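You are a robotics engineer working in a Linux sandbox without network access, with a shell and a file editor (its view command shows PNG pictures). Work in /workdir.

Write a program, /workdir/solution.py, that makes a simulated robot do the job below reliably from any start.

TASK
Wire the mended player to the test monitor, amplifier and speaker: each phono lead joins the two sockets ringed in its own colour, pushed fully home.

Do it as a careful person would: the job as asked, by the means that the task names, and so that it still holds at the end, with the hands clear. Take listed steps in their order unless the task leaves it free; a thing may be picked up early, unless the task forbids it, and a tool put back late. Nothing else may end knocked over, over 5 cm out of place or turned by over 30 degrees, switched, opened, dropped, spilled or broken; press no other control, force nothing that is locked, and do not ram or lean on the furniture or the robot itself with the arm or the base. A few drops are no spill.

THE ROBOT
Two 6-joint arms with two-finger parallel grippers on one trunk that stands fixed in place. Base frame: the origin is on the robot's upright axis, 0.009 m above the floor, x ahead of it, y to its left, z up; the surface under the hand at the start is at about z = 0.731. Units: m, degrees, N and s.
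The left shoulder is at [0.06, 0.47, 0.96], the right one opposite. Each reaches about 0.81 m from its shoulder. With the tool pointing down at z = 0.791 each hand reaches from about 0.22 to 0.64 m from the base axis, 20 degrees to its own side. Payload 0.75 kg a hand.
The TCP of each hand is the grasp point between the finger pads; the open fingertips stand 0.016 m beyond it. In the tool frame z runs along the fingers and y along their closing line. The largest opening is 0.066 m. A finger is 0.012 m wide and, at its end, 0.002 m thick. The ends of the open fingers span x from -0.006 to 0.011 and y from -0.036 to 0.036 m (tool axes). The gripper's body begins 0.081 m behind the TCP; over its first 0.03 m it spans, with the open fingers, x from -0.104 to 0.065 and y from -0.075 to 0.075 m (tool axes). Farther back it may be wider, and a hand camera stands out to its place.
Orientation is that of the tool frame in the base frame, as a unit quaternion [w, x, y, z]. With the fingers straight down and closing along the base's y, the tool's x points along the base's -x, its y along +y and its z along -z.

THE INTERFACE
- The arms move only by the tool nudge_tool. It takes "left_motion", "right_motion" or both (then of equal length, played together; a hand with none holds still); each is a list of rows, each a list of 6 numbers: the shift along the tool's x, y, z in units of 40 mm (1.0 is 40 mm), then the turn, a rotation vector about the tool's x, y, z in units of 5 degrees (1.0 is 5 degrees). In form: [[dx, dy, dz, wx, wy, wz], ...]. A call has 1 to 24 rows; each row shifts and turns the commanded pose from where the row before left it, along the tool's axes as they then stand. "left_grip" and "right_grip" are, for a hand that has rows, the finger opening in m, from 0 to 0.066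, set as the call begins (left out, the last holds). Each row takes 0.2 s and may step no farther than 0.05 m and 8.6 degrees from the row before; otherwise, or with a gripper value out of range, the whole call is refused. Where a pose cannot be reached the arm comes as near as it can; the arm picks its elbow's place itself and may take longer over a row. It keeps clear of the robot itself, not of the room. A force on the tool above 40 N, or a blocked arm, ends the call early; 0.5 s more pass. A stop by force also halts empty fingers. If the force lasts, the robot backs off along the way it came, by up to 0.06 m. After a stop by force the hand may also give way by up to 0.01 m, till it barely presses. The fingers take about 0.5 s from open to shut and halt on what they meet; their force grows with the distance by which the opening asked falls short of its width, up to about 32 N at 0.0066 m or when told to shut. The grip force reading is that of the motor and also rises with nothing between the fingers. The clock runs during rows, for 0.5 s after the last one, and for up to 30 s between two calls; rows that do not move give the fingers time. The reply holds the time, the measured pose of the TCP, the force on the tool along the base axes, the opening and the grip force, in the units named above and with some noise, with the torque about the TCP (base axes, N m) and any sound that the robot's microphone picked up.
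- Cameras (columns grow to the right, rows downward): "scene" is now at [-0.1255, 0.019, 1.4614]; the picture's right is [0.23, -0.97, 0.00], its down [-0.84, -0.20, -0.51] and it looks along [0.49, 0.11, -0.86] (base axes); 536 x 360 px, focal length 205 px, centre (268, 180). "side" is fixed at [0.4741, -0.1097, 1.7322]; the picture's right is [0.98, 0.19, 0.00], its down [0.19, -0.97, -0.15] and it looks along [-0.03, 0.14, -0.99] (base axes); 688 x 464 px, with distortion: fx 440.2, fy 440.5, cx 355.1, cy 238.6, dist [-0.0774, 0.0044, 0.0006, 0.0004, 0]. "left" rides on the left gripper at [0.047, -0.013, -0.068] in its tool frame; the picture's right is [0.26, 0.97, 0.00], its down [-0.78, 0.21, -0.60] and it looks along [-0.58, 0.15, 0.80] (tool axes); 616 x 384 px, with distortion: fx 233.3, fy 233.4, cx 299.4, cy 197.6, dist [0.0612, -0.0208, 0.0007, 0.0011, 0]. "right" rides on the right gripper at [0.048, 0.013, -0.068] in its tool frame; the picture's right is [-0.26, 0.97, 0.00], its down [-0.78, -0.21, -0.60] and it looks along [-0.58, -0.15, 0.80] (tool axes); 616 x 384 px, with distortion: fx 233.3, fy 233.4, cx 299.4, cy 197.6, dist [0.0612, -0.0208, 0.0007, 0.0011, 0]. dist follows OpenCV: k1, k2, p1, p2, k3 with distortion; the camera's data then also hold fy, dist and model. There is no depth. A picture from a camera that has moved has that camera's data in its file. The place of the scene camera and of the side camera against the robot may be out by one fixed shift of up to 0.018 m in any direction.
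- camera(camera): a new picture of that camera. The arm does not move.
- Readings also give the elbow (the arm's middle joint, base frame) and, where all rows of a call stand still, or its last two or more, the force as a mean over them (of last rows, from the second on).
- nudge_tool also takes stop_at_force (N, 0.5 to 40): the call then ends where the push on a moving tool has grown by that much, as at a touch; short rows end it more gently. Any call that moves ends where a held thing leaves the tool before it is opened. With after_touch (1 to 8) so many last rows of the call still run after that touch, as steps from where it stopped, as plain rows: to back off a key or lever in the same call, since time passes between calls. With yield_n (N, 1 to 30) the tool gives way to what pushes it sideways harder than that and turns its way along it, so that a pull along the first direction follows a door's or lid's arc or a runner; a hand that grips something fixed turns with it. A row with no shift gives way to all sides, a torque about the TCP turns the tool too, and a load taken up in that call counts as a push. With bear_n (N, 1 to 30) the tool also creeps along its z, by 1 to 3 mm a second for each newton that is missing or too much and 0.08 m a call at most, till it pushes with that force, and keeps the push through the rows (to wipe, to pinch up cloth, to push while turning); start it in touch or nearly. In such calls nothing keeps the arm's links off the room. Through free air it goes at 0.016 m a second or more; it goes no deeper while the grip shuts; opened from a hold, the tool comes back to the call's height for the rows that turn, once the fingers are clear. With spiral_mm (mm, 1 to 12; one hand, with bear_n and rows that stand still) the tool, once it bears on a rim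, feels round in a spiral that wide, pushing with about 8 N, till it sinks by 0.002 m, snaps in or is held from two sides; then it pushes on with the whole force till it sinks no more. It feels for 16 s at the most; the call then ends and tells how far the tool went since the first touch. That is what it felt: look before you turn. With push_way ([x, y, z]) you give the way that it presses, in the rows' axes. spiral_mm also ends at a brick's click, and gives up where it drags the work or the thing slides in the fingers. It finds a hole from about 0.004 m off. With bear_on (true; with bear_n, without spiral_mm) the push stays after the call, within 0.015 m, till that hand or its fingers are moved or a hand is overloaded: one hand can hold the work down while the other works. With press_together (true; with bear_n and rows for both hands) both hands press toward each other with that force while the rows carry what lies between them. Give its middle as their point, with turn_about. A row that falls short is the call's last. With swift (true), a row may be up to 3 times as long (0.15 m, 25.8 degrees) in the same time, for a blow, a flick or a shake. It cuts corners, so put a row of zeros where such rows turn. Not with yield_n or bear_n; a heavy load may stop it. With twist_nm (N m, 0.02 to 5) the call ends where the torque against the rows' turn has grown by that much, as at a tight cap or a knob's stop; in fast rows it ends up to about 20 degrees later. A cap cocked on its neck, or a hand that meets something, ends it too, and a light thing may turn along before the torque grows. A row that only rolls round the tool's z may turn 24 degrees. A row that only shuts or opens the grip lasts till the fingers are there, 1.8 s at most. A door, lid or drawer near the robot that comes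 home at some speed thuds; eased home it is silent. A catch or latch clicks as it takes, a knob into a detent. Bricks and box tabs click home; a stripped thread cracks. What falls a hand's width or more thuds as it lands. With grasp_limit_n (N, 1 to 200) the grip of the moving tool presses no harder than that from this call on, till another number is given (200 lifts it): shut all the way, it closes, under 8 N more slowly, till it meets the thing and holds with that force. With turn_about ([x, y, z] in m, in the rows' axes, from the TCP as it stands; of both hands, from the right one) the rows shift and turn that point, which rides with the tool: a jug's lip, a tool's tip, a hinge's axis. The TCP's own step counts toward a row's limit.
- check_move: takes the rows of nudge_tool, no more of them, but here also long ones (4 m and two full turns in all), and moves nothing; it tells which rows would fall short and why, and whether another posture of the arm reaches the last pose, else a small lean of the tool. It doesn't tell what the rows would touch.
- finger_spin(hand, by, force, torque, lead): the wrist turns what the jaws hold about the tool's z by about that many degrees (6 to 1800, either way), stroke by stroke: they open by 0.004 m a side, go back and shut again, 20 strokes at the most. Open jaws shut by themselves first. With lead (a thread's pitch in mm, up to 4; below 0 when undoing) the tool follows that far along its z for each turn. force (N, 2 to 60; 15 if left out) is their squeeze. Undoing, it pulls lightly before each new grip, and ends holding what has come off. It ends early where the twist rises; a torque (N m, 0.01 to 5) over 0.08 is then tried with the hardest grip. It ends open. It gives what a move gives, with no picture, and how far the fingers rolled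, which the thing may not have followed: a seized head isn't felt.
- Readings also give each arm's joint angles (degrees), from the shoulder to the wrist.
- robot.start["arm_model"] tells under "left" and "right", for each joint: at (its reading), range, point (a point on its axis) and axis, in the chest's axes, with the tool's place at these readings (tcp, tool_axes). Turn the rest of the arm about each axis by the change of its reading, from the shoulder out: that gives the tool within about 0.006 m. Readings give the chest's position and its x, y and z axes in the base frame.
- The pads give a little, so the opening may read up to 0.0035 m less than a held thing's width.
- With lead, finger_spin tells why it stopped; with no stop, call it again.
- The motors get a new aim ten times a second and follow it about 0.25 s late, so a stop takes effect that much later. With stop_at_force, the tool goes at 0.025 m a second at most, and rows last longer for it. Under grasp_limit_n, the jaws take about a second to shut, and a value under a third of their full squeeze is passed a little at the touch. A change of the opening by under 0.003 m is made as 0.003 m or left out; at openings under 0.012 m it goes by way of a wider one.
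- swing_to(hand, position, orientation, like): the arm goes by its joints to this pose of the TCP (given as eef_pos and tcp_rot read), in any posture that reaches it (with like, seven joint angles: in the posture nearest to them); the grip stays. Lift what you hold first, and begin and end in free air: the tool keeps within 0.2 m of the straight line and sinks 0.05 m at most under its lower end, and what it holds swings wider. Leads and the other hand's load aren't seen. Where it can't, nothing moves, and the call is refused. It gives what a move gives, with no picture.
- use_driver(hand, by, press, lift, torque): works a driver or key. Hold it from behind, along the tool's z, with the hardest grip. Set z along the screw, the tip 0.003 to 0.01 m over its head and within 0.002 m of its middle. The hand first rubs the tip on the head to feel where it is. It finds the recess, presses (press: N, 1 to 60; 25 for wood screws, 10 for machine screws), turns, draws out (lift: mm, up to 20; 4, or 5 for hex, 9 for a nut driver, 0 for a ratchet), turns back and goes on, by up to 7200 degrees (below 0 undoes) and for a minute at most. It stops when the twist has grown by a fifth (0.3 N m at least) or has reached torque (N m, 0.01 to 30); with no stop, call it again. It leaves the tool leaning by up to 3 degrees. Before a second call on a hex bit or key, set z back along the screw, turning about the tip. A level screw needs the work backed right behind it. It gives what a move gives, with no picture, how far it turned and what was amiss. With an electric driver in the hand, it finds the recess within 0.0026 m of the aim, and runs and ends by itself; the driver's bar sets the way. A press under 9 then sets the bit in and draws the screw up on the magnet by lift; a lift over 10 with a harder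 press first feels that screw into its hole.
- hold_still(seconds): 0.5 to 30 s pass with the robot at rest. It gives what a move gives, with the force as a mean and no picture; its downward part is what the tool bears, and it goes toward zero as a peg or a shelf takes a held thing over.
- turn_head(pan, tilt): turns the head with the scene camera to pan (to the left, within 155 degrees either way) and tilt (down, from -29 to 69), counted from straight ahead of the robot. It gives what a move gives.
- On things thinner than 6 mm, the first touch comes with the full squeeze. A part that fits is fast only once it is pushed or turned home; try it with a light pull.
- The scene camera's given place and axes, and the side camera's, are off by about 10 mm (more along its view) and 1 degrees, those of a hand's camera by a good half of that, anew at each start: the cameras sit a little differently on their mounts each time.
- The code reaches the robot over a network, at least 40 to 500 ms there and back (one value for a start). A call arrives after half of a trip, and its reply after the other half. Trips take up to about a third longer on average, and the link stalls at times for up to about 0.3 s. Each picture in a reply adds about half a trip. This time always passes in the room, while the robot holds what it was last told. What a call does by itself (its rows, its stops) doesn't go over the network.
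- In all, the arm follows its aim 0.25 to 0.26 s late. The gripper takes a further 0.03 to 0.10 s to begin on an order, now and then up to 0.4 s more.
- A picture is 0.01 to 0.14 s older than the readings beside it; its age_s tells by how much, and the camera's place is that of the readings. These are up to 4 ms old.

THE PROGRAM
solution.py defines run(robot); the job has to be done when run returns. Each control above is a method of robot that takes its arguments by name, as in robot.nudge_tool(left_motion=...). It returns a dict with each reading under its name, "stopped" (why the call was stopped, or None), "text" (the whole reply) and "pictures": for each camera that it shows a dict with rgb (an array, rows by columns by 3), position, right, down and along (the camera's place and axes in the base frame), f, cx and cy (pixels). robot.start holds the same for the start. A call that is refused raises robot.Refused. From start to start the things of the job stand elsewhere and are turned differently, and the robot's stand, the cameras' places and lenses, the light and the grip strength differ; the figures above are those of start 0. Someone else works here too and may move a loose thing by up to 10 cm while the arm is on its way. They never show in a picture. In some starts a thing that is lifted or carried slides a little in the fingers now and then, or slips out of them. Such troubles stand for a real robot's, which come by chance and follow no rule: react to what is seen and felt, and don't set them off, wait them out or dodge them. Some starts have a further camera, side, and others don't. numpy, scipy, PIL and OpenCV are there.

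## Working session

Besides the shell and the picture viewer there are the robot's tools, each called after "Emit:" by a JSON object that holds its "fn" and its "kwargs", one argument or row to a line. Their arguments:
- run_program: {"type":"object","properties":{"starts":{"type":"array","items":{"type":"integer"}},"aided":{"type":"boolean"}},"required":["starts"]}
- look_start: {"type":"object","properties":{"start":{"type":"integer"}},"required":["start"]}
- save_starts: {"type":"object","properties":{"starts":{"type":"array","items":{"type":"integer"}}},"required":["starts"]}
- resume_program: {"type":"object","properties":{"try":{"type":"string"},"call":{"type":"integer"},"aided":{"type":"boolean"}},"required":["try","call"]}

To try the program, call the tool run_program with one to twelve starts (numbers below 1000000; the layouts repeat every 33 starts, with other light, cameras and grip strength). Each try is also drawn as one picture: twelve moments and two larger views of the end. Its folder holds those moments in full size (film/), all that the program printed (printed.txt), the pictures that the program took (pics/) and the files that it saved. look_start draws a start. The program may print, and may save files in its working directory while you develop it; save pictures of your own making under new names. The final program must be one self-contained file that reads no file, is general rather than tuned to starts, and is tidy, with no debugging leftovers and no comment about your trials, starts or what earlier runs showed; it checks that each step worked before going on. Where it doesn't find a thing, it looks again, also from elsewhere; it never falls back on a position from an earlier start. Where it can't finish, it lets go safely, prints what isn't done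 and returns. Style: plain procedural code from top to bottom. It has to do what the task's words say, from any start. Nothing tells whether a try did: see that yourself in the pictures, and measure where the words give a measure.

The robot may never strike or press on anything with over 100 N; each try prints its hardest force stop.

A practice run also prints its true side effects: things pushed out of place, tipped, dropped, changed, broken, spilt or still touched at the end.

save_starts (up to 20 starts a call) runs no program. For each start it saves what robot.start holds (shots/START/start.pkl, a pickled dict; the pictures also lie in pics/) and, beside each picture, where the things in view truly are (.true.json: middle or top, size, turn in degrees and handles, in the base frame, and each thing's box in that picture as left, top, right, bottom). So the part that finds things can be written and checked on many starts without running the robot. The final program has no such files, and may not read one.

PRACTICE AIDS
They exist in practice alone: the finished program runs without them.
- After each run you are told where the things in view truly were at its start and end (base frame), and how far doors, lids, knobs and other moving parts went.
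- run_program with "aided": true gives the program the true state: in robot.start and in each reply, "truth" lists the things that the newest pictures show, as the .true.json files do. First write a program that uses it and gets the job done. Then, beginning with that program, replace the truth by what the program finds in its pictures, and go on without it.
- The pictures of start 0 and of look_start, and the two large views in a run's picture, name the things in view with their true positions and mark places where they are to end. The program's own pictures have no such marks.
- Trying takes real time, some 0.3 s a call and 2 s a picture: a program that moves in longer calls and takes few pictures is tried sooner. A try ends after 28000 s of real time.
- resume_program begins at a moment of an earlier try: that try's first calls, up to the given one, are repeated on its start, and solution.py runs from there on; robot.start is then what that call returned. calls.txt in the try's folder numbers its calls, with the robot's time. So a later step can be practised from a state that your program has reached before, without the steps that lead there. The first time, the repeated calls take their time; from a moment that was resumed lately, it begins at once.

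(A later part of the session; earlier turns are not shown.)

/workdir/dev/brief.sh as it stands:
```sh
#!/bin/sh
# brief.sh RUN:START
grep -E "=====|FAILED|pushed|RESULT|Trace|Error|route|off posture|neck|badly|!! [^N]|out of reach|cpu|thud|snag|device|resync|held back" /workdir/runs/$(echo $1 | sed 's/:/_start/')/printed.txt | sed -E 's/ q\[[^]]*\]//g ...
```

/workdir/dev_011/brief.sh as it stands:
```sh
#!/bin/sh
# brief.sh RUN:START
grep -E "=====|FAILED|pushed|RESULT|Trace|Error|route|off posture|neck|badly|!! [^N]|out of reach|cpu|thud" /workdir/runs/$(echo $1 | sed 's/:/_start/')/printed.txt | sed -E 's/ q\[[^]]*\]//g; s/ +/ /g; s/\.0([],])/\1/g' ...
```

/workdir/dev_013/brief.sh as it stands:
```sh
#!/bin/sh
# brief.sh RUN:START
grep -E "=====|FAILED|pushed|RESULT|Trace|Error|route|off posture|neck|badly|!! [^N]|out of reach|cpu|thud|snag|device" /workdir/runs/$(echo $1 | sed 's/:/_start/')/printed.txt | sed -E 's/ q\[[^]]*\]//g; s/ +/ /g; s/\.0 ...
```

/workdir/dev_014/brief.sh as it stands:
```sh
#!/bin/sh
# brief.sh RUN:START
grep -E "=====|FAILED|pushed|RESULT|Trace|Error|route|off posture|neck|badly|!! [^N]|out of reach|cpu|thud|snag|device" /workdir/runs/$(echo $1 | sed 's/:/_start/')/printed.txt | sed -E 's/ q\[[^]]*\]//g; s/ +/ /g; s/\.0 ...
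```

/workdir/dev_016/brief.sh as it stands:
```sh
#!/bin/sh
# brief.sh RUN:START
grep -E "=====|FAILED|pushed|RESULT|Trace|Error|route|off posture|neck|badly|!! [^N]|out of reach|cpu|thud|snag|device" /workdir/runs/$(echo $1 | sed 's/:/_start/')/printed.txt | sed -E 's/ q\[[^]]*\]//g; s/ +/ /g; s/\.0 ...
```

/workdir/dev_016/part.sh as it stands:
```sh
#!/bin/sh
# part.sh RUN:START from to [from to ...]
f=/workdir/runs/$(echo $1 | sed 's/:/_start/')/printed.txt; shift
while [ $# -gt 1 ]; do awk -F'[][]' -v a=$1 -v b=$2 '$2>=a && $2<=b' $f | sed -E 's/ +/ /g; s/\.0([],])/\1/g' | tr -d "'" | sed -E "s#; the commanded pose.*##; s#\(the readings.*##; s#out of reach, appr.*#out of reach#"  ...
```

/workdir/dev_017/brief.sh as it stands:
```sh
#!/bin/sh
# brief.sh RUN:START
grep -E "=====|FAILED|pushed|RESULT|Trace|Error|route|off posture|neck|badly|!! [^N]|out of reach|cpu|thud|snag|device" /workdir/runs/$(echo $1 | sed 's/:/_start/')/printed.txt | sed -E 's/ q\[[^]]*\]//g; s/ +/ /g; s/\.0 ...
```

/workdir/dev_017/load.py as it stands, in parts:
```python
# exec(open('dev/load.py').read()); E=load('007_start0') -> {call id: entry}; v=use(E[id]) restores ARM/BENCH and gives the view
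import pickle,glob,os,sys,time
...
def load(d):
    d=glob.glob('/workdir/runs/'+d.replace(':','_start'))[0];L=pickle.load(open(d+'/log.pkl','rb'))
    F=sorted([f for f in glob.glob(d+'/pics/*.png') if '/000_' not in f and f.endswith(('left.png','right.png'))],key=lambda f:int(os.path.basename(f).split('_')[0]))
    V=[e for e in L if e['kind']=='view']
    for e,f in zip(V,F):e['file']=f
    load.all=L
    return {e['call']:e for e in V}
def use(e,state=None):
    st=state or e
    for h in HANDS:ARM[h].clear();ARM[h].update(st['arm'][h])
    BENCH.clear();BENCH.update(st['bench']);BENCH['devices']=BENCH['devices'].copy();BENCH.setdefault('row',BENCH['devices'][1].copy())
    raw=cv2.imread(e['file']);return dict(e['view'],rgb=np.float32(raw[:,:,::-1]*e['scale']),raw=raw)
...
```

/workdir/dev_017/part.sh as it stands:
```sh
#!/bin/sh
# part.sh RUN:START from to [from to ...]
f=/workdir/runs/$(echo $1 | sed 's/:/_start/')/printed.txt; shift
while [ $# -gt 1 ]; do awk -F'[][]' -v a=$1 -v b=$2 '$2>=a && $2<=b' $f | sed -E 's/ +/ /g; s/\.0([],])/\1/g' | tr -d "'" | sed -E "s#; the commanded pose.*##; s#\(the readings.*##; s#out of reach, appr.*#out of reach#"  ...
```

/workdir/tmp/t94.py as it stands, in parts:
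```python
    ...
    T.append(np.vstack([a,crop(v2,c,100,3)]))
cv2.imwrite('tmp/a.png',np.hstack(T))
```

Emit:
{"fn": "run_program", "kwargs": {
  "starts": [66,67,69,71,75,76,78,80,81,82,85,88],
  "aided": true
}}

```text
start 66: the program ran to its end; ended at 1125 s after 729 calls; force stops 0; side effects: none; picture: runs/019_start66/film.png
truly, at the start (base frame, m): yellow phono lead middle [0.365, 0.254, 0.74]; yellow phono plug middle [0.289, 0.137, 0.744], turned -25.0 degrees; yellow phono plug middle [0.329, 0.12, 0.744], turned -28.0 degrees; white phono lead middle [0.468, 0.198, 0.74]; white phono plug middle [0.454, 0.067, 0.744], turned 170.0 degrees; white phono plug middle [0.497, 0.058, 0.744], turned -13.0 degrees; red phono lead middle [0.392, -0.228, 0.74]; red phono plug middle [0.431, -0.095, 0.744], turned -27.0 degrees; red phono plug middle [0.471, -0.113, 0.744], turned 159.0 degrees; blue phono lead middle [0.297, -0.151, 0.74]; blue phono plug middle [0.334, -0.017, 0.744], turned 156.0 degrees; blue phono plug middle [0.374, -0.035, 0.744], turned 156.0 degrees; test amplifier middle [0.622, -0.165, 0.781], turned -90.0 degrees; mended player middle [0.62, 0.09, 0.772], turned -90.0 degrees; test speaker middle [0.606, -0.384, 0.839], turned -102.0 degrees
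truly, at the end (base frame, m): yellow phono lead middle [0.42, 0.269, 0.754]; yellow phono plug middle [0.508, 0.288, 0.774], turned 100.0 degrees; yellow phono plug middle [0.517, 0.165, 0.773], turned 54.0 degrees; white phono lead middle [0.4, -0.003, 0.754]; white phono plug middle [0.517, 0.074, 0.773], turned 65.0 degrees; white phono plug middle [0.519, -0.095, 0.774], turned 91.0 degrees; red phono lead middle [0.388, -0.071, 0.754]; red phono plug middle [0.518, 0.014, 0.773], turned -91.0 degrees; red phono plug middle [0.519, -0.155, 0.773], turned 156.0 degrees; blue phono lead middle [0.387, -0.29, 0.754]; blue phono plug middle [0.507, -0.351, 0.773], turned -111.0 degrees; blue phono plug middle [0.519, -0.235, 0.773], turned -96.0 degrees; test speaker middle [0.606, -0.384, 0.839], turned -103.0 degrees; test monitor middle [0.606, 0.33, 0.834], turned -86.0 degrees

start 67: the program ran to its end; ended at 1157 s after 714 calls; force stops 0; side effects: none; picture: runs/019_start67/film.png
truly, at the start (base frame, m): yellow phono lead middle [0.317, 0.156, 0.748]; yellow phono plug middle [0.312, 0.016, 0.75], turned -169.0 degrees; yellow phono plug middle [0.355, 0.024, 0.75], turned 9.0 degrees; white phono lead middle [0.306, 0.209, 0.746]; white phono plug middle [0.386, 0.093, 0.75], turned -172.0 degrees; white phono plug middle [0.416, 0.125, 0.75], turned -141.0 degrees; red phono lead middle [0.408, -0.179, 0.746]; red phono plug middle [0.343, -0.053, 0.75], turned -3.0 degrees; red phono plug middle [0.387, -0.054, 0.75], turned -179.0 degrees; blue phono lead middle [0.326, -0.271, 0.746]; blue phono plug middle [0.3, -0.134, 0.75], turned -178.0 degrees; blue phono plug middle [0.344, -0.133, 0.75], turned -178.0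 degrees; test monitor middle [0.57, 0.323, 0.84], turned -83.0 degrees; mended player middle [0.6, 0.095, 0.778], turned -83.0 degrees; test amplifier middle [0.63, -0.158, 0.787], turned -83.0 degrees; test speaker middle [0.615, -0.364, 0.845], turned -91.0 degrees
truly, at the end (base frame, m): yellow phono lead middle [0.407, 0.139, 0.787]; yellow phono plug middle [0.489, 0.157, 0.779], turned 90.0 degrees; yellow phono plug middle [0.473, 0.276, 0.779], turned 103.0 degrees; white phono lead middle [0.425, 0.039, 0.781]; white phono plug middle [0.5, 0.068, 0.779], turned -83.0 degrees; white phono plug middle [0.518, -0.1, 0.78], turned 98.0 degrees; red phono lead middle [0.457, -0.134, 0.764]; red phono plug middle [0.525, -0.16, 0.779], turned 96.0 degrees; red phono plug middle [0.507, 0.008, 0.779], turned -87.0 degrees; blue phono lead middle [0.399, -0.298, 0.759]; blue phono plug middle [0.515, -0.349, 0.779], turned -105.0 degrees; blue phono plug middle [0.534, -0.24, 0.779], turned -119.0 degrees; test monitor middle [0.57, 0.323, 0.84], turned -83.0 degrees; test speaker middle [0.618, -0.364, 0.845], turned -92.0 degrees; blue cloth middle [0.464, 0.702, 0.764], its own corners [[0.599, 0.669, 0.744], [0.545, 0.739, 0.744], [0.394, 0.757, 0.744], [0.344, 0.607, 0.765]], 28% lying open

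start 69: the program ran to its end; ended at 1642 s after 826 calls; force stops 0; side effects: none; picture: runs/019_start69/film.png
truly, at the start (base frame, m): yellow phono lead middle [0.346, 0.153, 0.747]; yellow phono plug middle [0.272, 0.033, 0.748], turned 157.0 degrees; yellow phono plug middle [0.313, 0.02, 0.748], turned 153.0 degrees; white phono lead middle [0.37, 0.13, 0.746]; white phono plug middle [0.386, -0.011, 0.748], turned -165.0 degrees; white phono plug middle [0.428, 0.005, 0.748], turned -165.0 degrees; red phono lead middle [0.39, -0.302, 0.745]; red phono plug middle [0.372, -0.164, 0.748], turned -1.0 degrees; red phono plug middle [0.416, -0.165, 0.748], turned -180.0 degrees; blue phono lead middle [0.367, -0.388, 0.746]; blue phono plug middle [0.295, -0.265, 0.748], turned -157.0 degrees; blue phono plug middle [0.336, -0.255, 0.749], turned -174.0 degrees; test amplifier middle [0.595, -0.231, 0.786], turned -85.0 degrees; test speaker middle [0.582, -0.438, 0.844], turned -93.0 degrees; mended player middle [0.574, 0.023, 0.777], turned -85.0 degrees; test monitor middle [0.552, 0.252, 0.839], turned -85.0 degrees
truly, at the end (base frame, m): yellow phono lead middle [0.385, 0.079, 0.765]; yellow phono plug middle [0.454, 0.208, 0.778], turned -81.0 degrees; yellow phono plug middle [0.466, 0.09, 0.778], turned -80.0 degrees; white phono lead middle [0.399, -0.035, 0.765]; white phono plug middle [0.473, 0.0, 0.778], turned -85.0 degrees; white phono plug middle [0.486, -0.17, 0.779], turned 97.0 degrees; red phono lead middle [0.355, -0.159, 0.757]; red phono plug middle [0.478, -0.06, 0.778], turned 130.0 degrees; red phono plug middle [0.491, -0.229, 0.778], turned 99.0 degrees; blue phono lead middle [0.397, -0.416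, 0.759]; blue phono plug middle [0.479, -0.422, 0.778], turned 88.0 degrees; blue phono plug middle [0.497, -0.309, 0.778], turned 102.0 degrees; test speaker middle [0.582, -0.438, 0.844], turned -93.0 degrees; test monitor middle [0.552, 0.252, 0.839], turned -85.0 degrees; blue cloth middle [0.461, 0.635, 0.763], its own corners [[0.595, 0.597, 0.743], [0.544, 0.668, 0.743], [0.393, 0.693, 0.743], [0.337, 0.544, 0.764]], 28% lying open; test amplifier middle [0.597, -0.231, 0.786], turned -85.0 degrees

start 71: the program ran to its end; ended at 1432 s after 789 calls; force stops 0; side effects: none; picture: runs/019_start71/film.png
truly, at the start (base frame, m): yellow phono lead middle [0.296, 0.171, 0.75]; yellow phono plug middle [0.305, 0.032, 0.754], turned 12.0 degrees; yellow phono plug middle [0.348, 0.041, 0.754], turned 9.0 degrees; white phono lead middle [0.404, 0.095, 0.75]; white phono plug middle [0.461, -0.032, 0.754], turned -146.0 degrees; white phono plug middle [0.497, -0.008, 0.754], turned 29.0 degrees; red phono lead middle [0.517, -0.32, 0.75]; red phono plug middle [0.484, -0.185, 0.754], turned 3.0 degrees; red phono plug middle [0.528, -0.181, 0.754], turned -171.0 degrees; blue phono lead middle [0.221, -0.15, 0.731]; blue phono plug middle [0.258, -0.019, 0.754], turned 152.0 degrees; blue phono plug middle [0.296, -0.04, 0.754], turned 150.0 degrees; test monitor middle [0.611, 0.321, 0.844], turned -84.0 degrees
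truly, at the end (base frame, m): yellow phono lead middle [0.404, 0.228, 0.763]; yellow phono plug middle [0.515, 0.275, 0.784], turned 97.0 degrees; yellow phono plug middle [0.529, 0.158, 0.783], turned 32.0 degrees; white phono lead middle [0.418, -0.027, 0.763]; white phono plug middle [0.557, -0.104, 0.783], turned 21.0 degrees; white phono plug middle [0.54, 0.068, 0.783], turned -80.0 degrees; red phono lead middle [0.426, -0.089, 0.764]; red phono plug middle [0.546, 0.008, 0.784], turned -85.0 degrees; red phono plug middle [0.564, -0.164, 0.784], turned -84.0 degrees; blue phono lead middle [0.441, -0.315, 0.763]; blue phono plug middle [0.574, -0.243, 0.783], turned 106.0 degrees; blue phono plug middle [0.575, -0.359, 0.783], turned 98.0 degrees; test monitor middle [0.611, 0.321, 0.844], turned -83.0 degrees; test speaker middle [0.679, -0.357, 0.849], turned -83.0 degrees; blue cloth middle [0.508, 0.701, 0.769], its own corners [[0.642, 0.668, 0.748], [0.589, 0.737, 0.748], [0.437, 0.757, 0.748], [0.387, 0.607, 0.77]], 28% lying open

start 75: the program ran to its end; ended at 1402 s after 852 calls; force stops 0; side effects: none; picture: runs/019_start75/film.png
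truly, at the start (base frame, m): yellow phono lead middle [0.291, 0.018, 0.749]; yellow phono plug middle [0.374, -0.089, 0.75], turned 43.0 degrees; yellow phono plug middle [0.406, -0.059, 0.75], turned 43.0 degrees; white phono lead middle [0.285, 0.122, 0.747]; white phono plug middle [0.308, -0.015, 0.75], turned -159.0 degrees; white phono plug middle [0.35, -0.001, 0.75], turned 19.0 degrees; red phono lead middle [0.427, -0.343, 0.747]; red phono plug middle [0.378, -0.213, 0.75], turned 9.0 degrees; red phono plug middle [0.421, -0.204, 0.75], turned -165.0 degrees; blue phono lead middle [0.288, -0.275, 0.747]; blue phono plug middle [0.204, -0.164, 0.75], turned -152.0 degrees; blue phono plug middle [0.244, -0.143, 0.75], turned -152.0 degrees; test monitor middle [0.498, 0.269, 0.841], turned -79.0 degrees; mended player middle [0.545, 0.025, 0.779], turned -84.0 degrees; test amplifier middle [0.571, -0.228, 0.788], turned -84.0 degrees; test speaker middle [0.581, -0.421, 0.846], turned -83.0 degrees
truly, at the end (base frame, m): yellow phono lead middle [0.293, 0.117, 0.762]; yellow phono plug middle [0.434, 0.091, 0.78], turned 86.0 degrees; yellow phono plug middle [0.406, 0.214, 0.78], turned -58.0 degrees; white phono lead middle [0.322, -0.091, 0.759]; white phono plug middle [0.461, -0.169, 0.78], turned 95.0 degrees; white phono plug middle [0.444, 0.001, 0.78], turned -81.0 degrees; red phono lead middle [0.409, -0.184, 0.757]; red phono plug middle [0.45, -0.059, 0.78], turned 104.0 degrees; red phono plug middle [0.467, -0.229, 0.78], turned 91.0 degrees; blue phono lead middle [0.382, -0.409, 0.763]; blue phono plug middle [0.475, -0.308, 0.78], turned 101.0 degrees; blue phono plug middle [0.477, -0.422, 0.781], turned 94.0 degrees; test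 monitor middle [0.498, 0.269, 0.841], turned -79.0 degrees; test speaker middle [0.581, -0.421, 0.846], turned -83.0 degrees; blue cloth middle [0.418, 0.635, 0.765], its own corners [[0.552, 0.6, 0.745], [0.499, 0.67, 0.745], [0.348, 0.691, 0.745], [0.296, 0.541, 0.766]], 28% lying open; test amplifier middle [0.572, -0.228, 0.788], turned -84.0 degrees

start 76: the program ran to its end; ended at 1761 s after 969 calls; force stops 0; side effects: none; picture: runs/019_start76/film.png
truly, at the start (base frame, m): yellow phono lead middle [0.367, 0.332, 0.745]; yellow phono plug middle [0.345, 0.194, 0.748], turned -1.0 degrees; yellow phono plug middle [0.389, 0.194, 0.748], turned -4.0 degrees; white phono lead middle [0.462, 0.247, 0.745]; white phono plug middle [0.423, 0.113, 0.748], turned 174.0 degrees; white phono plug middle [0.466, 0.108, 0.748], turned -11.0 degrees; red phono lead middle [0.47, -0.237, 0.745]; red phono plug middle [0.425, -0.105, 0.748], turned 8.0 degrees; red phono plug middle [0.468, -0.098, 0.748], turned -166.0 degrees; blue phono lead middle [0.349, -0.238, 0.745]; blue phono plug middle [0.329, -0.1, 0.748], turned 180.0 degrees; blue phono plug middle [0.373, -0.101, 0.748], turned 180.0 degrees; test monitor middle [0.607, 0.306, 0.839], turned -86.0 degrees; mended player middle [0.635, 0.067, 0.777], turned -91.0 degrees; test amplifier middle [0.632, -0.188, 0.786], turned -91.0 degrees; test speaker middle [0.613, -0.383, 0.844], turned -92.0 degrees
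truly, at the end (base frame, m): yellow phono lead middle [0.449, 0.264, 0.758]; yellow phono plug middle [0.51, 0.263, 0.778], turned 93.0 degrees; yellow phono plug middle [0.533, 0.144, 0.778], turned 81.0 degrees; white phono lead middle [0.46, 0.013, 0.761]; white phono plug middle [0.532, 0.054, 0.778], turned 87.0 degrees; white phono plug middle [0.529, -0.117, 0.778], turned 86.0 degrees; red phono lead middle [0.401, -0.095, 0.756]; red phono plug middle [0.531, -0.007, 0.778], turned -95.0 degrees; red phono plug middle [0.529, -0.177, 0.778], turned 94.0 degrees; blue phono lead middle [0.4, -0.329, 0.757]; blue phono plug middle [0.511, -0.369, 0.778], turned -104.0 degrees; blue phono plug middle [0.528, -0.258, 0.778], turned 102.0 degrees; test speaker middle [0.614, -0.383, 0.844], turned -92.0 degrees; test monitor middle [0.608, 0.306, 0.839], turned -85.0 degrees

start 78: the program ran to its end; ended at 1278 s after 813 calls; force stops 0; side effects: none; picture: runs/019_start78/film.png
truly, at the start (base frame, m): yellow phono lead middle [0.411, 0.028, 0.744]; yellow phono plug middle [0.316, -0.074, 0.748], turned -34.0 degrees; yellow phono plug middle [0.353, -0.099, 0.748], turned -37.0 degrees; white phono lead middle [0.406, 0.193, 0.745]; white phono plug middle [0.369, 0.072, 0.748], turned 151.0 degrees; white phono plug middle [0.407, 0.05, 0.748], turned -30.0 degrees; red phono lead middle [0.411, -0.229, 0.744]; red phono plug middle [0.408, -0.089, 0.748], turned -9.0 degrees; red phono plug middle [0.452, -0.097, 0.748], turned -16.0 degrees; blue phono lead middle [0.385, -0.357, 0.745]; blue phono plug middle [0.353, -0.224, 0.748], turned -175.0 degrees; blue phono plug middle [0.398, -0.216, 0.748], turned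 0.0 degrees; test speaker middle [0.571, -0.451, 0.843], turned -94.0 degrees; test amplifier middle [0.582, -0.249, 0.785], turned -89.0 degrees; test monitor middle [0.551, 0.242, 0.838], turned -90.0 degrees; mended player middle [0.578, 0.005, 0.776], turned -89.0 degrees
truly, at the end (base frame, m): yellow phono lead middle [0.421, 0.119, 0.758]; yellow phono plug middle [0.473, 0.078, 0.777], turned 85.0 degrees; yellow phono plug middle [0.45, 0.207, 0.778], turned 86.0 degrees; white phono lead middle [0.44, -0.029, 0.76]; white phono plug middle [0.474, -0.011, 0.778], turned -94.0 degrees; white phono plug middle [0.478, -0.181, 0.778], turned -87.0 degrees; red phono lead middle [0.363, -0.16, 0.757]; red phono plug middle [0.479, -0.241, 0.777], turned 99.0 degrees; red phono plug middle [0.476, -0.072, 0.778], turned -92.0 degrees; blue phono lead middle [0.383, -0.427, 0.758]; blue phono plug middle [0.469, -0.434, 0.778], turned 114.0 degrees; blue phono plug middle [0.481, -0.322, 0.777], turned 97.0 degrees; test speaker middle [0.572, -0.451, 0.843], turned -94.0 degrees; test monitor middle [0.551, 0.242, 0.838], turned -90.0 degrees; blue cloth middle [0.503, 0.623, 0.763], its own corners [[0.633, 0.577, 0.742], [0.587, 0.652, 0.742], [0.438, 0.685, 0.742], [0.373, 0.541, 0.764]], 28% lying open; test amplifier middle [0.584, -0.249, 0.785], turned -89.0 degrees

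start 80: the program ran to its end; ended at 1710 s after 1004 calls; force stops 0; side effects: none; picture: runs/019_start80/film.png
truly, at the start (base frame, m): yellow phono lead middle [0.381, 0.159, 0.747]; yellow phono plug middle [0.284, 0.059, 0.751], turned -36.0 degrees; yellow phono plug middle [0.32, 0.034, 0.751], turned -39.0 degrees; white phono lead middle [0.463, 0.116, 0.747]; white phono plug middle [0.41, -0.013, 0.751], turned 167.0 degrees; white phono plug middle [0.452, -0.023, 0.751], turned 167.0 degrees; red phono lead middle [0.409, -0.268, 0.748]; red phono plug middle [0.363, -0.141, 0.751], turned -168.0 degrees; red phono plug middle [0.406, -0.132, 0.751], turned -158.0 degrees; blue phono lead middle [0.345, -0.369, 0.747]; blue phono plug middle [0.332, -0.23, 0.751], turned 177.0 degrees; blue phono plug middle [0.376, -0.233, 0.751], turned 177.0 degrees; test amplifier middle [0.566, -0.224, 0.788], turned -95.0 degrees; test speaker middle [0.534, -0.413, 0.846], turned -94.0 degrees; mended player middle [0.589, 0.03, 0.779], turned -95.0 degrees; test monitor middle [0.585, 0.263, 0.841], turned -95.0 degrees
truly, at the end (base frame, m): yellow phono lead middle [0.405, 0.218, 0.761]; yellow phono plug middle [0.489, 0.218, 0.78], turned 80.0 degrees; yellow phono plug middle [0.493, 0.114, 0.78], turned -90.0 degrees; white phono lead middle [0.406, -0.085, 0.765]; white phono plug middle [0.467, -0.144, 0.78], turned -96.0 degrees; white phono plug middle [0.485, 0.024, 0.78], turned -95.0 degrees; red phono lead middle [0.371, -0.145, 0.767]; red phono plug middle [0.479, -0.036, 0.78], turned 81.0 degrees; red phono plug middle [0.463, -0.204, 0.781], turned -96.0 degrees; blue phono lead middle [0.35, -0.28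, 0.765]; blue phono plug middle [0.431, -0.395, 0.78], turned -101.0 degrees; blue phono plug middle [0.455, -0.284, 0.78], turned 90.0 degrees; test speaker middle [0.534, -0.413, 0.846], turned -94.0 degrees; test monitor middle [0.59, 0.254, 0.841], turned -90.0 degrees; test amplifier middle [0.566, -0.224, 0.788], turned -95.0 degrees; blue cloth middle [0.582, 0.653, 0.765], its own corners [[0.707, 0.592, 0.745], [0.669, 0.672, 0.745], [0.524, 0.721, 0.745], [0.444, 0.585, 0.767]], 28% lying open

start 81: the program ran to its end; ended at 1037 s after 691 calls; force stops 0; side effects: none; picture: runs/019_start81/film.png
truly, at the start (base frame, m): yellow phono lead middle [0.327, 0.141, 0.744]; yellow phono plug middle [0.369, 0.012, 0.747], turned 19.0 degrees; yellow phono plug middle [0.41, 0.028, 0.747], turned -116.0 degrees; white phono lead middle [0.247, 0.207, 0.744]; white phono plug middle [0.301, 0.079, 0.747], turned -147.0 degrees; white phono plug middle [0.339, 0.102, 0.747], turned 26.0 degrees; red phono lead middle [0.413, -0.206, 0.745]; red phono plug middle [0.397, -0.067, 0.747], turned 11.0 degrees; red phono plug middle [0.443, -0.079, 0.748], turned 21.0 degrees; blue phono lead middle [0.337, -0.201, 0.744]; blue phono plug middle [0.253, -0.09, 0.747], turned -151.0 degrees; blue phono plug middle [0.291, -0.069, 0.747], turned -152.0 degrees; mended player middle [0.544, 0.109, 0.776], turned -87.0 degrees; test monitor middle [0.528, 0.338, 0.838], turned -87.0 degrees; test amplifier middle [0.558, -0.146, 0.785], turned -87.0 degrees; test speaker middle [0.566, -0.336, 0.843], turned -87.0 degrees
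truly, at the end (base frame, m): yellow phono lead middle [0.31, 0.221, 0.755]; yellow phono plug middle [0.429, 0.298, 0.777], turned 89.0 degrees; yellow phono plug middle [0.437, 0.178, 0.777], turned -76.0 degrees; white phono lead middle [0.316, 0.002, 0.758]; white phono plug middle [0.451, -0.082, 0.777], turned 92.0 degrees; white phono plug middle [0.442, 0.088, 0.777], turned -84.0 degrees; red phono lead middle [0.333, -0.068, 0.758]; red phono plug middle [0.445, 0.028, 0.777], turned 72.0 degrees; red phono plug middle [0.454, -0.142, 0.777], turned 86.0 degrees; blue phono lead middle [0.361, -0.317, 0.759]; blue phono plug middle [0.462, -0.331, 0.777], turned 92.0 degrees; blue phono plug middle [0.459, -0.222, 0.777], turned 99.0 degrees; test monitor middle [0.528, 0.338, 0.838], turned -87.0 degrees; test speaker middle [0.566, -0.336, 0.843], turned -87.0 degrees; test amplifier middle [0.56, -0.146, 0.785], turned -87.0 degrees; blue cloth middle [0.447, 0.724, 0.762], its own corners [[0.579, 0.682, 0.742], [0.53, 0.755, 0.742], [0.38, 0.783, 0.742], [0.321, 0.636, 0.763]], 28% lying open

start 82: the program ran to its end; ended at 1175 s after 762 calls; force stops 0; side effects: none; picture: runs/019_start82/film.png
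truly, at the start (base frame, m): yellow phono lead middle [0.309, 0.202, 0.742]; yellow phono plug middle [0.287, 0.065, 0.745], turned -1.0 degrees; yellow phono plug middle [0.331, 0.065, 0.745], turned -4.0 degrees; white phono lead middle [0.483, 0.271, 0.742]; white phono plug middle [0.446, 0.136, 0.745], turned 174.0 degrees; white phono plug middle [0.49, 0.131, 0.745], turned 174.0 degrees; red phono lead middle [0.47, -0.173, 0.742]; red phono plug middle [0.412, -0.047, 0.745], turned 14.0 degrees; red phono plug middle [0.454, -0.035, 0.745], turned -161.0 degrees; blue phono lead middle [0.364, -0.164, 0.742]; blue phono plug middle [0.281, -0.052, 0.745], turned -152.0 degrees; blue phono plug middle [0.321, -0.032, 0.745], turned -152.0 degrees; test monitor middle [0.591, 0.337, 0.836], turned -86.0 degrees; mended player middle [0.611, 0.108, 0.774], turned -86.0 degrees; test amplifier middle [0.63, -0.147, 0.783], turned -86.0 degrees; test speaker middle [0.642, -0.336, 0.841], turned -86.0 degrees
truly, at the end (base frame, m): yellow phono lead middle [0.373, 0.232, 0.756]; yellow phono plug middle [0.492, 0.294, 0.775], turned -59.0 degrees; yellow phono plug middle [0.503, 0.175, 0.776], turned -96.0 degrees; white phono lead middle [0.403, 0.022, 0.757]; white phono plug middle [0.522, -0.085, 0.775], turned 95.0 degrees; white phono plug middle [0.509, 0.086, 0.775], turned 93.0 degrees; red phono lead middle [0.443, -0.101, 0.765]; red phono plug middle [0.514, 0.025, 0.775], turned 97.0 degrees; red phono plug middle [0.526, -0.144, 0.775], turned 90.0 degrees; blue phono lead middle [0.453, -0.276, 0.765]; blue phono plug middle [0.54, -0.333, 0.775], turned -90.0 degrees; blue phono plug middle [0.532, -0.224, 0.776], turned 80.0 degrees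; test monitor middle [0.59, 0.337, 0.836], turned -86.0 degrees; test speaker middle [0.644, -0.336, 0.841], turned -86.0 degrees

start 85: the program ran to its end; ended at 1349 s after 794 calls; force stops 0; side effects: none; picture: runs/019_start85/film.png
truly, at the start (base frame, m): yellow phono lead middle [0.31, 0.235, 0.749]; yellow phono plug middle [0.335, 0.098, 0.752], turned 19.0 degrees; yellow phono plug middle [0.377, 0.113, 0.752], turned 16.0 degrees; white phono lead middle [0.469, 0.235, 0.749]; white phono plug middle [0.448, 0.097, 0.752], turned -178.0 degrees; white phono plug middle [0.492, 0.097, 0.752], turned -3.0 degrees; red phono lead middle [0.493, -0.221, 0.749]; red phono plug middle [0.447, -0.089, 0.752], turned 8.0 degrees; red phono plug middle [0.491, -0.081, 0.752], turned -167.0 degrees; blue phono lead middle [0.396, -0.151, 0.749]; blue phono plug middle [0.374, -0.024, 0.752], turned -162.0 degrees; blue phono plug middle [0.416, -0.011, 0.752], turned -162.0 degrees; test amplifier middle [0.636, -0.141, 0.79], turned -85.0 degrees; test speaker middle [0.634, -0.348, 0.848], turned -92.0 degrees; test monitor middle [0.592, 0.342, 0.843], turned -85.0 degrees; mended player middle [0.615, 0.113, 0.781], turned -85.0 degrees
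truly, at the end (base frame, m): yellow phono lead middle [0.386, 0.261, 0.762]; yellow phono plug middle [0.494, 0.298, 0.782], turned 95.0 degrees; yellow phono plug middle [0.506, 0.18, 0.782], turned -47.0 degrees; white phono lead middle [0.399, -0.002, 0.766]; white phono plug middle [0.513, 0.09, 0.782], turned 89.0 degrees; white phono plug middle [0.526, -0.08, 0.782], turned 96.0 degrees; red phono lead middle [0.447, -0.11, 0.772]; red phono plug middle [0.518, 0.03, 0.782], turned -87.0 degrees; red phono plug middle [0.531, -0.14, 0.782], turned 90.0 degrees; blue phono lead middle [0.417, -0.29, 0.759]; blue phono plug middle [0.532, -0.332, 0.782], turned 95.0 degrees; blue phono plug middle [0.538, -0.22, 0.782], turned 122.0 degrees; test monitor middle [0.592, 0.342, 0.843], turned -85.0 degrees; test speaker middle [0.635, -0.347, 0.848], turned -93.0 degrees; blue cloth middle [0.499, 0.725, 0.767], its own corners [[0.633, 0.687, 0.747], [0.582, 0.759, 0.747], [0.431, 0.783, 0.747], [0.376, 0.634, 0.768]], 28% lying open

start 88: the program ran to its end; ended at 1504 s after 843 calls; force stops 0; side effects: none; picture: runs/019_start88/film.png
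truly, at the start (base frame, m): yellow phono lead middle [0.322, 0.161, 0.75]; yellow phono plug middle [0.387, 0.038, 0.754], turned 36.0 degrees; yellow phono plug middle [0.422, 0.064, 0.754], turned 33.0 degrees; white phono lead middle [0.428, 0.292, 0.75]; white phono plug middle [0.441, 0.153, 0.754], turned -164.0 degrees; white phono plug middle [0.483, 0.164, 0.754], turned 11.0 degrees; red phono lead middle [0.479, -0.125, 0.751]; red phono plug middle [0.493, 0.013, 0.754], turned -15.0 degrees; red phono plug middle [0.535, 0.002, 0.754], turned -15.0 degrees; blue phono lead middle [0.406, -0.137, 0.751]; blue phono plug middle [0.306, -0.052, 0.754], turned 31.0 degrees; blue phono plug middle [0.331, -0.011, 0.754], turned 39.0 degrees; test amplifier middle [0.691, -0.124, 0.791], turned -85.0 degrees; mended player middle [0.671, 0.13, 0.782], turned -85.0 degrees; test monitor middle [0.633, 0.365, 0.844], turned -81.0 degrees; test speaker middle [0.697, -0.317, 0.849], turned -85.0 degrees
truly, at the end (base frame, m): yellow phono lead middle [0.433, 0.203, 0.764]; yellow phono plug middle [0.562, 0.201, 0.783], turned 92.0 degrees; yellow phono plug middle [0.539, 0.314, 0.783], turned -57.0 degrees; white phono lead middle [0.463, 0.059, 0.775]; white phono plug middle [0.569, 0.111, 0.783], turned 94.0 degrees; white phono plug middle [0.583, -0.063, 0.783], turned 94.0 degrees; red phono lead middle [0.488, -0.081, 0.776]; red phono plug middle [0.588, -0.123, 0.783], turned -87.0 degrees; red phono plug middle [0.574, 0.051, 0.783], turned -88.0 degrees; blue phono lead middle [0.499, -0.222, 0.772]; blue phono plug middle [0.594, -0.316, 0.783], turned -65.0 degrees; blue phono plug middle [0.594, -0.202, 0.783], turned -86.0 degrees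; test monitor middle [0.633, 0.365, 0.844], turned -81.0 degrees; test speaker middle [0.698, -0.317, 0.849], turned -85.0 degrees
```

```bash
cd /workdir; cat > dev/sum.sh <<'E'
#!/bin/sh
# sum.sh RUN : one line of final seats per start + odd events
for d in /workdir/runs/$1_start*; do s=${d##*start}
echo "== $s $(grep -c ===== $d/printed.txt) jobs, oor $(grep -c 'out of reach' $d/printed.txt), homes $(grep RESULT $d/printed.txt | grep -o home | wc -l): $(python3 - $d <<'P'
import sys,re
S={}
for l in open(sys.argv[1]+'/printed.txt'):
    m=re.match(r'\[\d+\]  socket (\d) .*TRUE \[ *([-0-9.]+)',l)
    if m:S[m[1]]=m[2]
print(' '.join(S[k] for k in sorted(S)))
P
)"
sh /workdir/dev/brief.sh $1:$s 110 | grep -vE "=====|home$|RESULT|cpu|out of reach|device"
done
E
sh dev/sum.sh 019
```

```text
== 66 9 jobs, oor 0, homes 8: 0.7 0. 0. 1. 0. 0. 0. 0.6
== 67 9 jobs, oor 0, homes 8: -0.6 0.4 0.5 0.1 -1.3 -0.6 -0. 1.
== 69 9 jobs, oor 0, homes 8: -0.1 1.3 0.4 0.1 -0.3 -0.4 -1.4 0.8
[456] off posture [ 8.1 4.3 143.5 35.5 -11.8 -25.8] [ 8.1 3.7 143.4 41. -12. -31.7]
== 71 8 jobs, oor 0, homes 8: 0.5 -0.8 0.7 0.4 -0.2 -0.6 -0.3 1.
== 75 10 jobs, oor 1, homes 8: 0.6 -0.7 -0.2 -0.5 0.8 0.5 0.2 1.2
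[271] pushed 11 -9.534 13.09 [-12.4 -2.1 -6.2] missed
[274] FAILED push
== 76 14 jobs, oor 1, homes 8: 0. -0.3 0.2 0.3 0. 0. -1. 1.1
[561] pushed 14 -8.735 13.513 [-8.9 -5.8 -8.4] missed
[564] FAILED push
[779] FAILED pick
[812] FAILED pick
== 78 10 jobs, oor 0, homes 8: 0.4 -0.7 -1.3 -0.3 0.2 0.2 0.7 0.6
[306] badly held False
[306] FAILED push
[749] !! stopped in row 4 (left hand): the arm was blocked; the commanded pose is now the measured one [stoppe
[750] pushed 41 -0.624 17.655 [-2.1 5. -1.2] stuck
== 80 12 jobs, oor 0, homes 8: 0.4 0.1 -0.1 -0.8 -0.6 0.6 -0.3 0.5
[831] settle held back [ -7.4 -3.4 -13.3] 8.805
[837] FAILED pick
== 81 9 jobs, oor 0, homes 8: 0.4 -0.2 0. -0.1 -0.5 -0.6 0.2 0.9
== 82 9 jobs, oor 0, homes 8: 0.6 -0.1 -0.3 0.5 -0.4 -0.5 -0.1 1.
== 85 11 jobs, oor 0, homes 8: -0.1 0.2 -0.7 -0.9 0.7 0.5 0.5 0.9
== 88 10 jobs, oor 0, homes 8: 0.6 0.2 -0.7 -0.9 0.7 0.5 -0.4 1.
```

```bash
cd /workdir; sh dev/brief.sh 019:76 120 | sed -n '8,30p'; sh dev/part.sh 019:76 763 812 | cut -c1-130;  sh dev/part.sh 019:80 815 838 | cut -c1-130
```

```text
[285] ===== right 35/0/0 c0.0 (red, [425, -107], 99) -> right 35/None/24 c1.3 3
[368] pushed 39 2.744 17.463 [-20.8 -4.5 2. ] home
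[383] ===== left 15/20/0 c0.3 (white, [467, 112], -97) -> left 15/0/0 c0.0 (white, [334, 11], 0)
[421] ===== left 35/0/0 c0.0 (yellow, [389, 198], -89) -> left 35/None/0 c0.6 1
[493] pushed 28 3.567 17.805 [-16.3 -3. -5.4] home
[503] ===== left 43/0/0 c0.0 (yellow, [341, 197], -76) -> left 43/None/0 c0.7 0
[561] pushed 14 -8.735 13.513 [-8.9 -5.8 -8.4] missed
[564] FAILED push
[575] ===== left 43/0/0 c0.0 (yellow, [404, 221], -51) -> left 43/None/0 c1.1 0
[634] pushed 22 0.106 19.198 [-20.2 -4.2 -0.9] home
[644] ===== left 15/0/0 c0.0 (white, [425, 114], -62) -> left 15/0/0 c0.0 (white, [314, -29], -30)
[673] ===== right 35/0/0 c0.0 (white, [328, 3], 35) -> right 35/None/0 c0.6 4
[731] pushed 27 2.475 15.052 [-23.1 -7.4 3.2] home
[764] ===== right 43/40/10 c4.2 (white, [493, -124], -48) -> right 43/0/0 c0.0 (white, [334, -9], 0)
[779] FAILED pick
[808] ===== right 43/20/10 c3.4 (white, [531, -147], -51) -> right 43/0/0 c0.0 (white, [334, -9], 0)
[812] FAILED pick
[841] ===== right 15/125/0 c4.2 (white, [499, -130], -52) -> right 15/180/0 c0.0 (white, [334, -29], -30)
[872] ===== left 35/15/0 c0.2 (white, [333, -41], -54) -> left 35/None/0 c0.9 2
[940] pushed 36 -0.177 19.543 [-20.5 -0.8 -2.5] home
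[969] RESULT {6: home, 7: home, 5: home, 3: home, 1: home, 0: home, 4: home, 2: home}
[969] cpu 130.781
[764] search white [ 493.1 -124.5 785.3] [ 0.7 -0.7 -0.1] 7.113 0.632 [0.43, 0.09, 0.42]
[764] scan 1 of 1 w(493,-124,-48 c0.3 A)
[764] ===== right 43/40/10 c4.2 q[ 50 38 97 108 -32 -59] (white, [493, -124], -48) -> right 43/0/0 c0.0 q[ 75 48 86 121 -50 -64] (
[768] look 0 [ 2. -2.7 0.1] 45.682 [-5.5 -3.7 16.4] 1.0 1.0 0.188 0.028
[772] look 0 [-0.5 0.1 0.5] 46.189 [-0.4 -0.1 0.8] 1.0 1.0 0.047 0.035
[773] at 0.013 [0.3 0.1 0.6] [-5. -5.5 2.6]
[775] at 0 [-0.2 -1. -1. ] [-0.7 -1.6 2.1]
[776] look 0 [ 0.5 -0.2 -0.4] 45.825 [-0.3 -0.1 0.3] 0.969 1.0 0.132 0.035
[776] at 0 [-0.5 -1.3 -0.5] [-0.7 -1.6 2.1]
[777] shut 0.0 [-0.1 0.7 1.9]
[779] FAILED pick
[808] scan 1 of 1 w(531,-147,-51 c0.6)
[808] ===== right 43/20/10 c3.4 q[ 48 51 79 -59 49 124] (white, [531, -147], -51) -> right 43/0/0 c0.0 q[ 75 48 86 -59 50 116] (wh
[812] look 0 [12.5 -5.9 -0.2] 6.058 [19.2 30.2 -0.2] 0.25 0.344 0.226 0.028
[812] FAILED pick
[819] search red [ 461.1 -153.3 763.7] [ 0.5 0.4 -0.7] 3.133 0.708 [0.52, 0.22, 0.34]
[819] scan 1 of 1 r(461,-153,36 c1.0 A)
[819] ===== right 43/0/0 c2.3 q[ 39 32 117 11 -12 -8] (red, [461, -153], 36) -> right 43/0/0 c0.0 q[ 59 32 123 55 -24 -30] (red, [
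[822] look 0 [-5.2 1.3 5. ] 22.004 [-0.1 10.5 7.4] 0.75 0.781 -0.223 0.028
[826] look 0 [-1.6 -2.3 1.6] 23.585 [-13.4 10.2 1.9] 0.344 0.438 -0.93 0.017
[829] at 0.013 [1.1 1.1 0.6] [2.5 2.7 0.1]
[831] settle held back [ -7.4 -3.4 -13.3] 8.805
[831] at 0 [-1.9 -2.9 8.1] [-4.8 -1.2 16. ]
[832] look 0 [ 5.4 1. -2.2] 21.338 [-13.6 3.2 -0.1] 0.219 0.292 -0.543 0.017
[834] at 0 [-2.5 -2.4 7.7] [ 1.8 2.3 23.9]
[835] shut 0.0 [ 2. 2.8 22.9]
[837] FAILED pick
```

```bash
cd /workdir && rm -f tmp/a.png; cat > tmp/t93.py <<'E'
exec(open('dev/load.py').read())
T=[]
for a in sys.argv[1:]:
    r,ids=a.split('=');E=load(r)
    for i in map(int,ids.split(',')):
        v=use(E[i]);im=np.ascontiguousarray(v['raw'][::-1,::-1]);cv2.putText(im,f'{r} {i}',(3,14),0,0.5,(255,255,0),1);T.append(im)
T+=[0*T[0]]*(len(T)%2)
cv2.imwrite('tmp/a.png',np.vstack([np.hstack(T[i:i+2]) for i in range(0,len(T),2)]))
E
python3 tmp/t93.py 019:76=768,776,812 019:80=822,832 019:78=306
```

```text
(no output)
```

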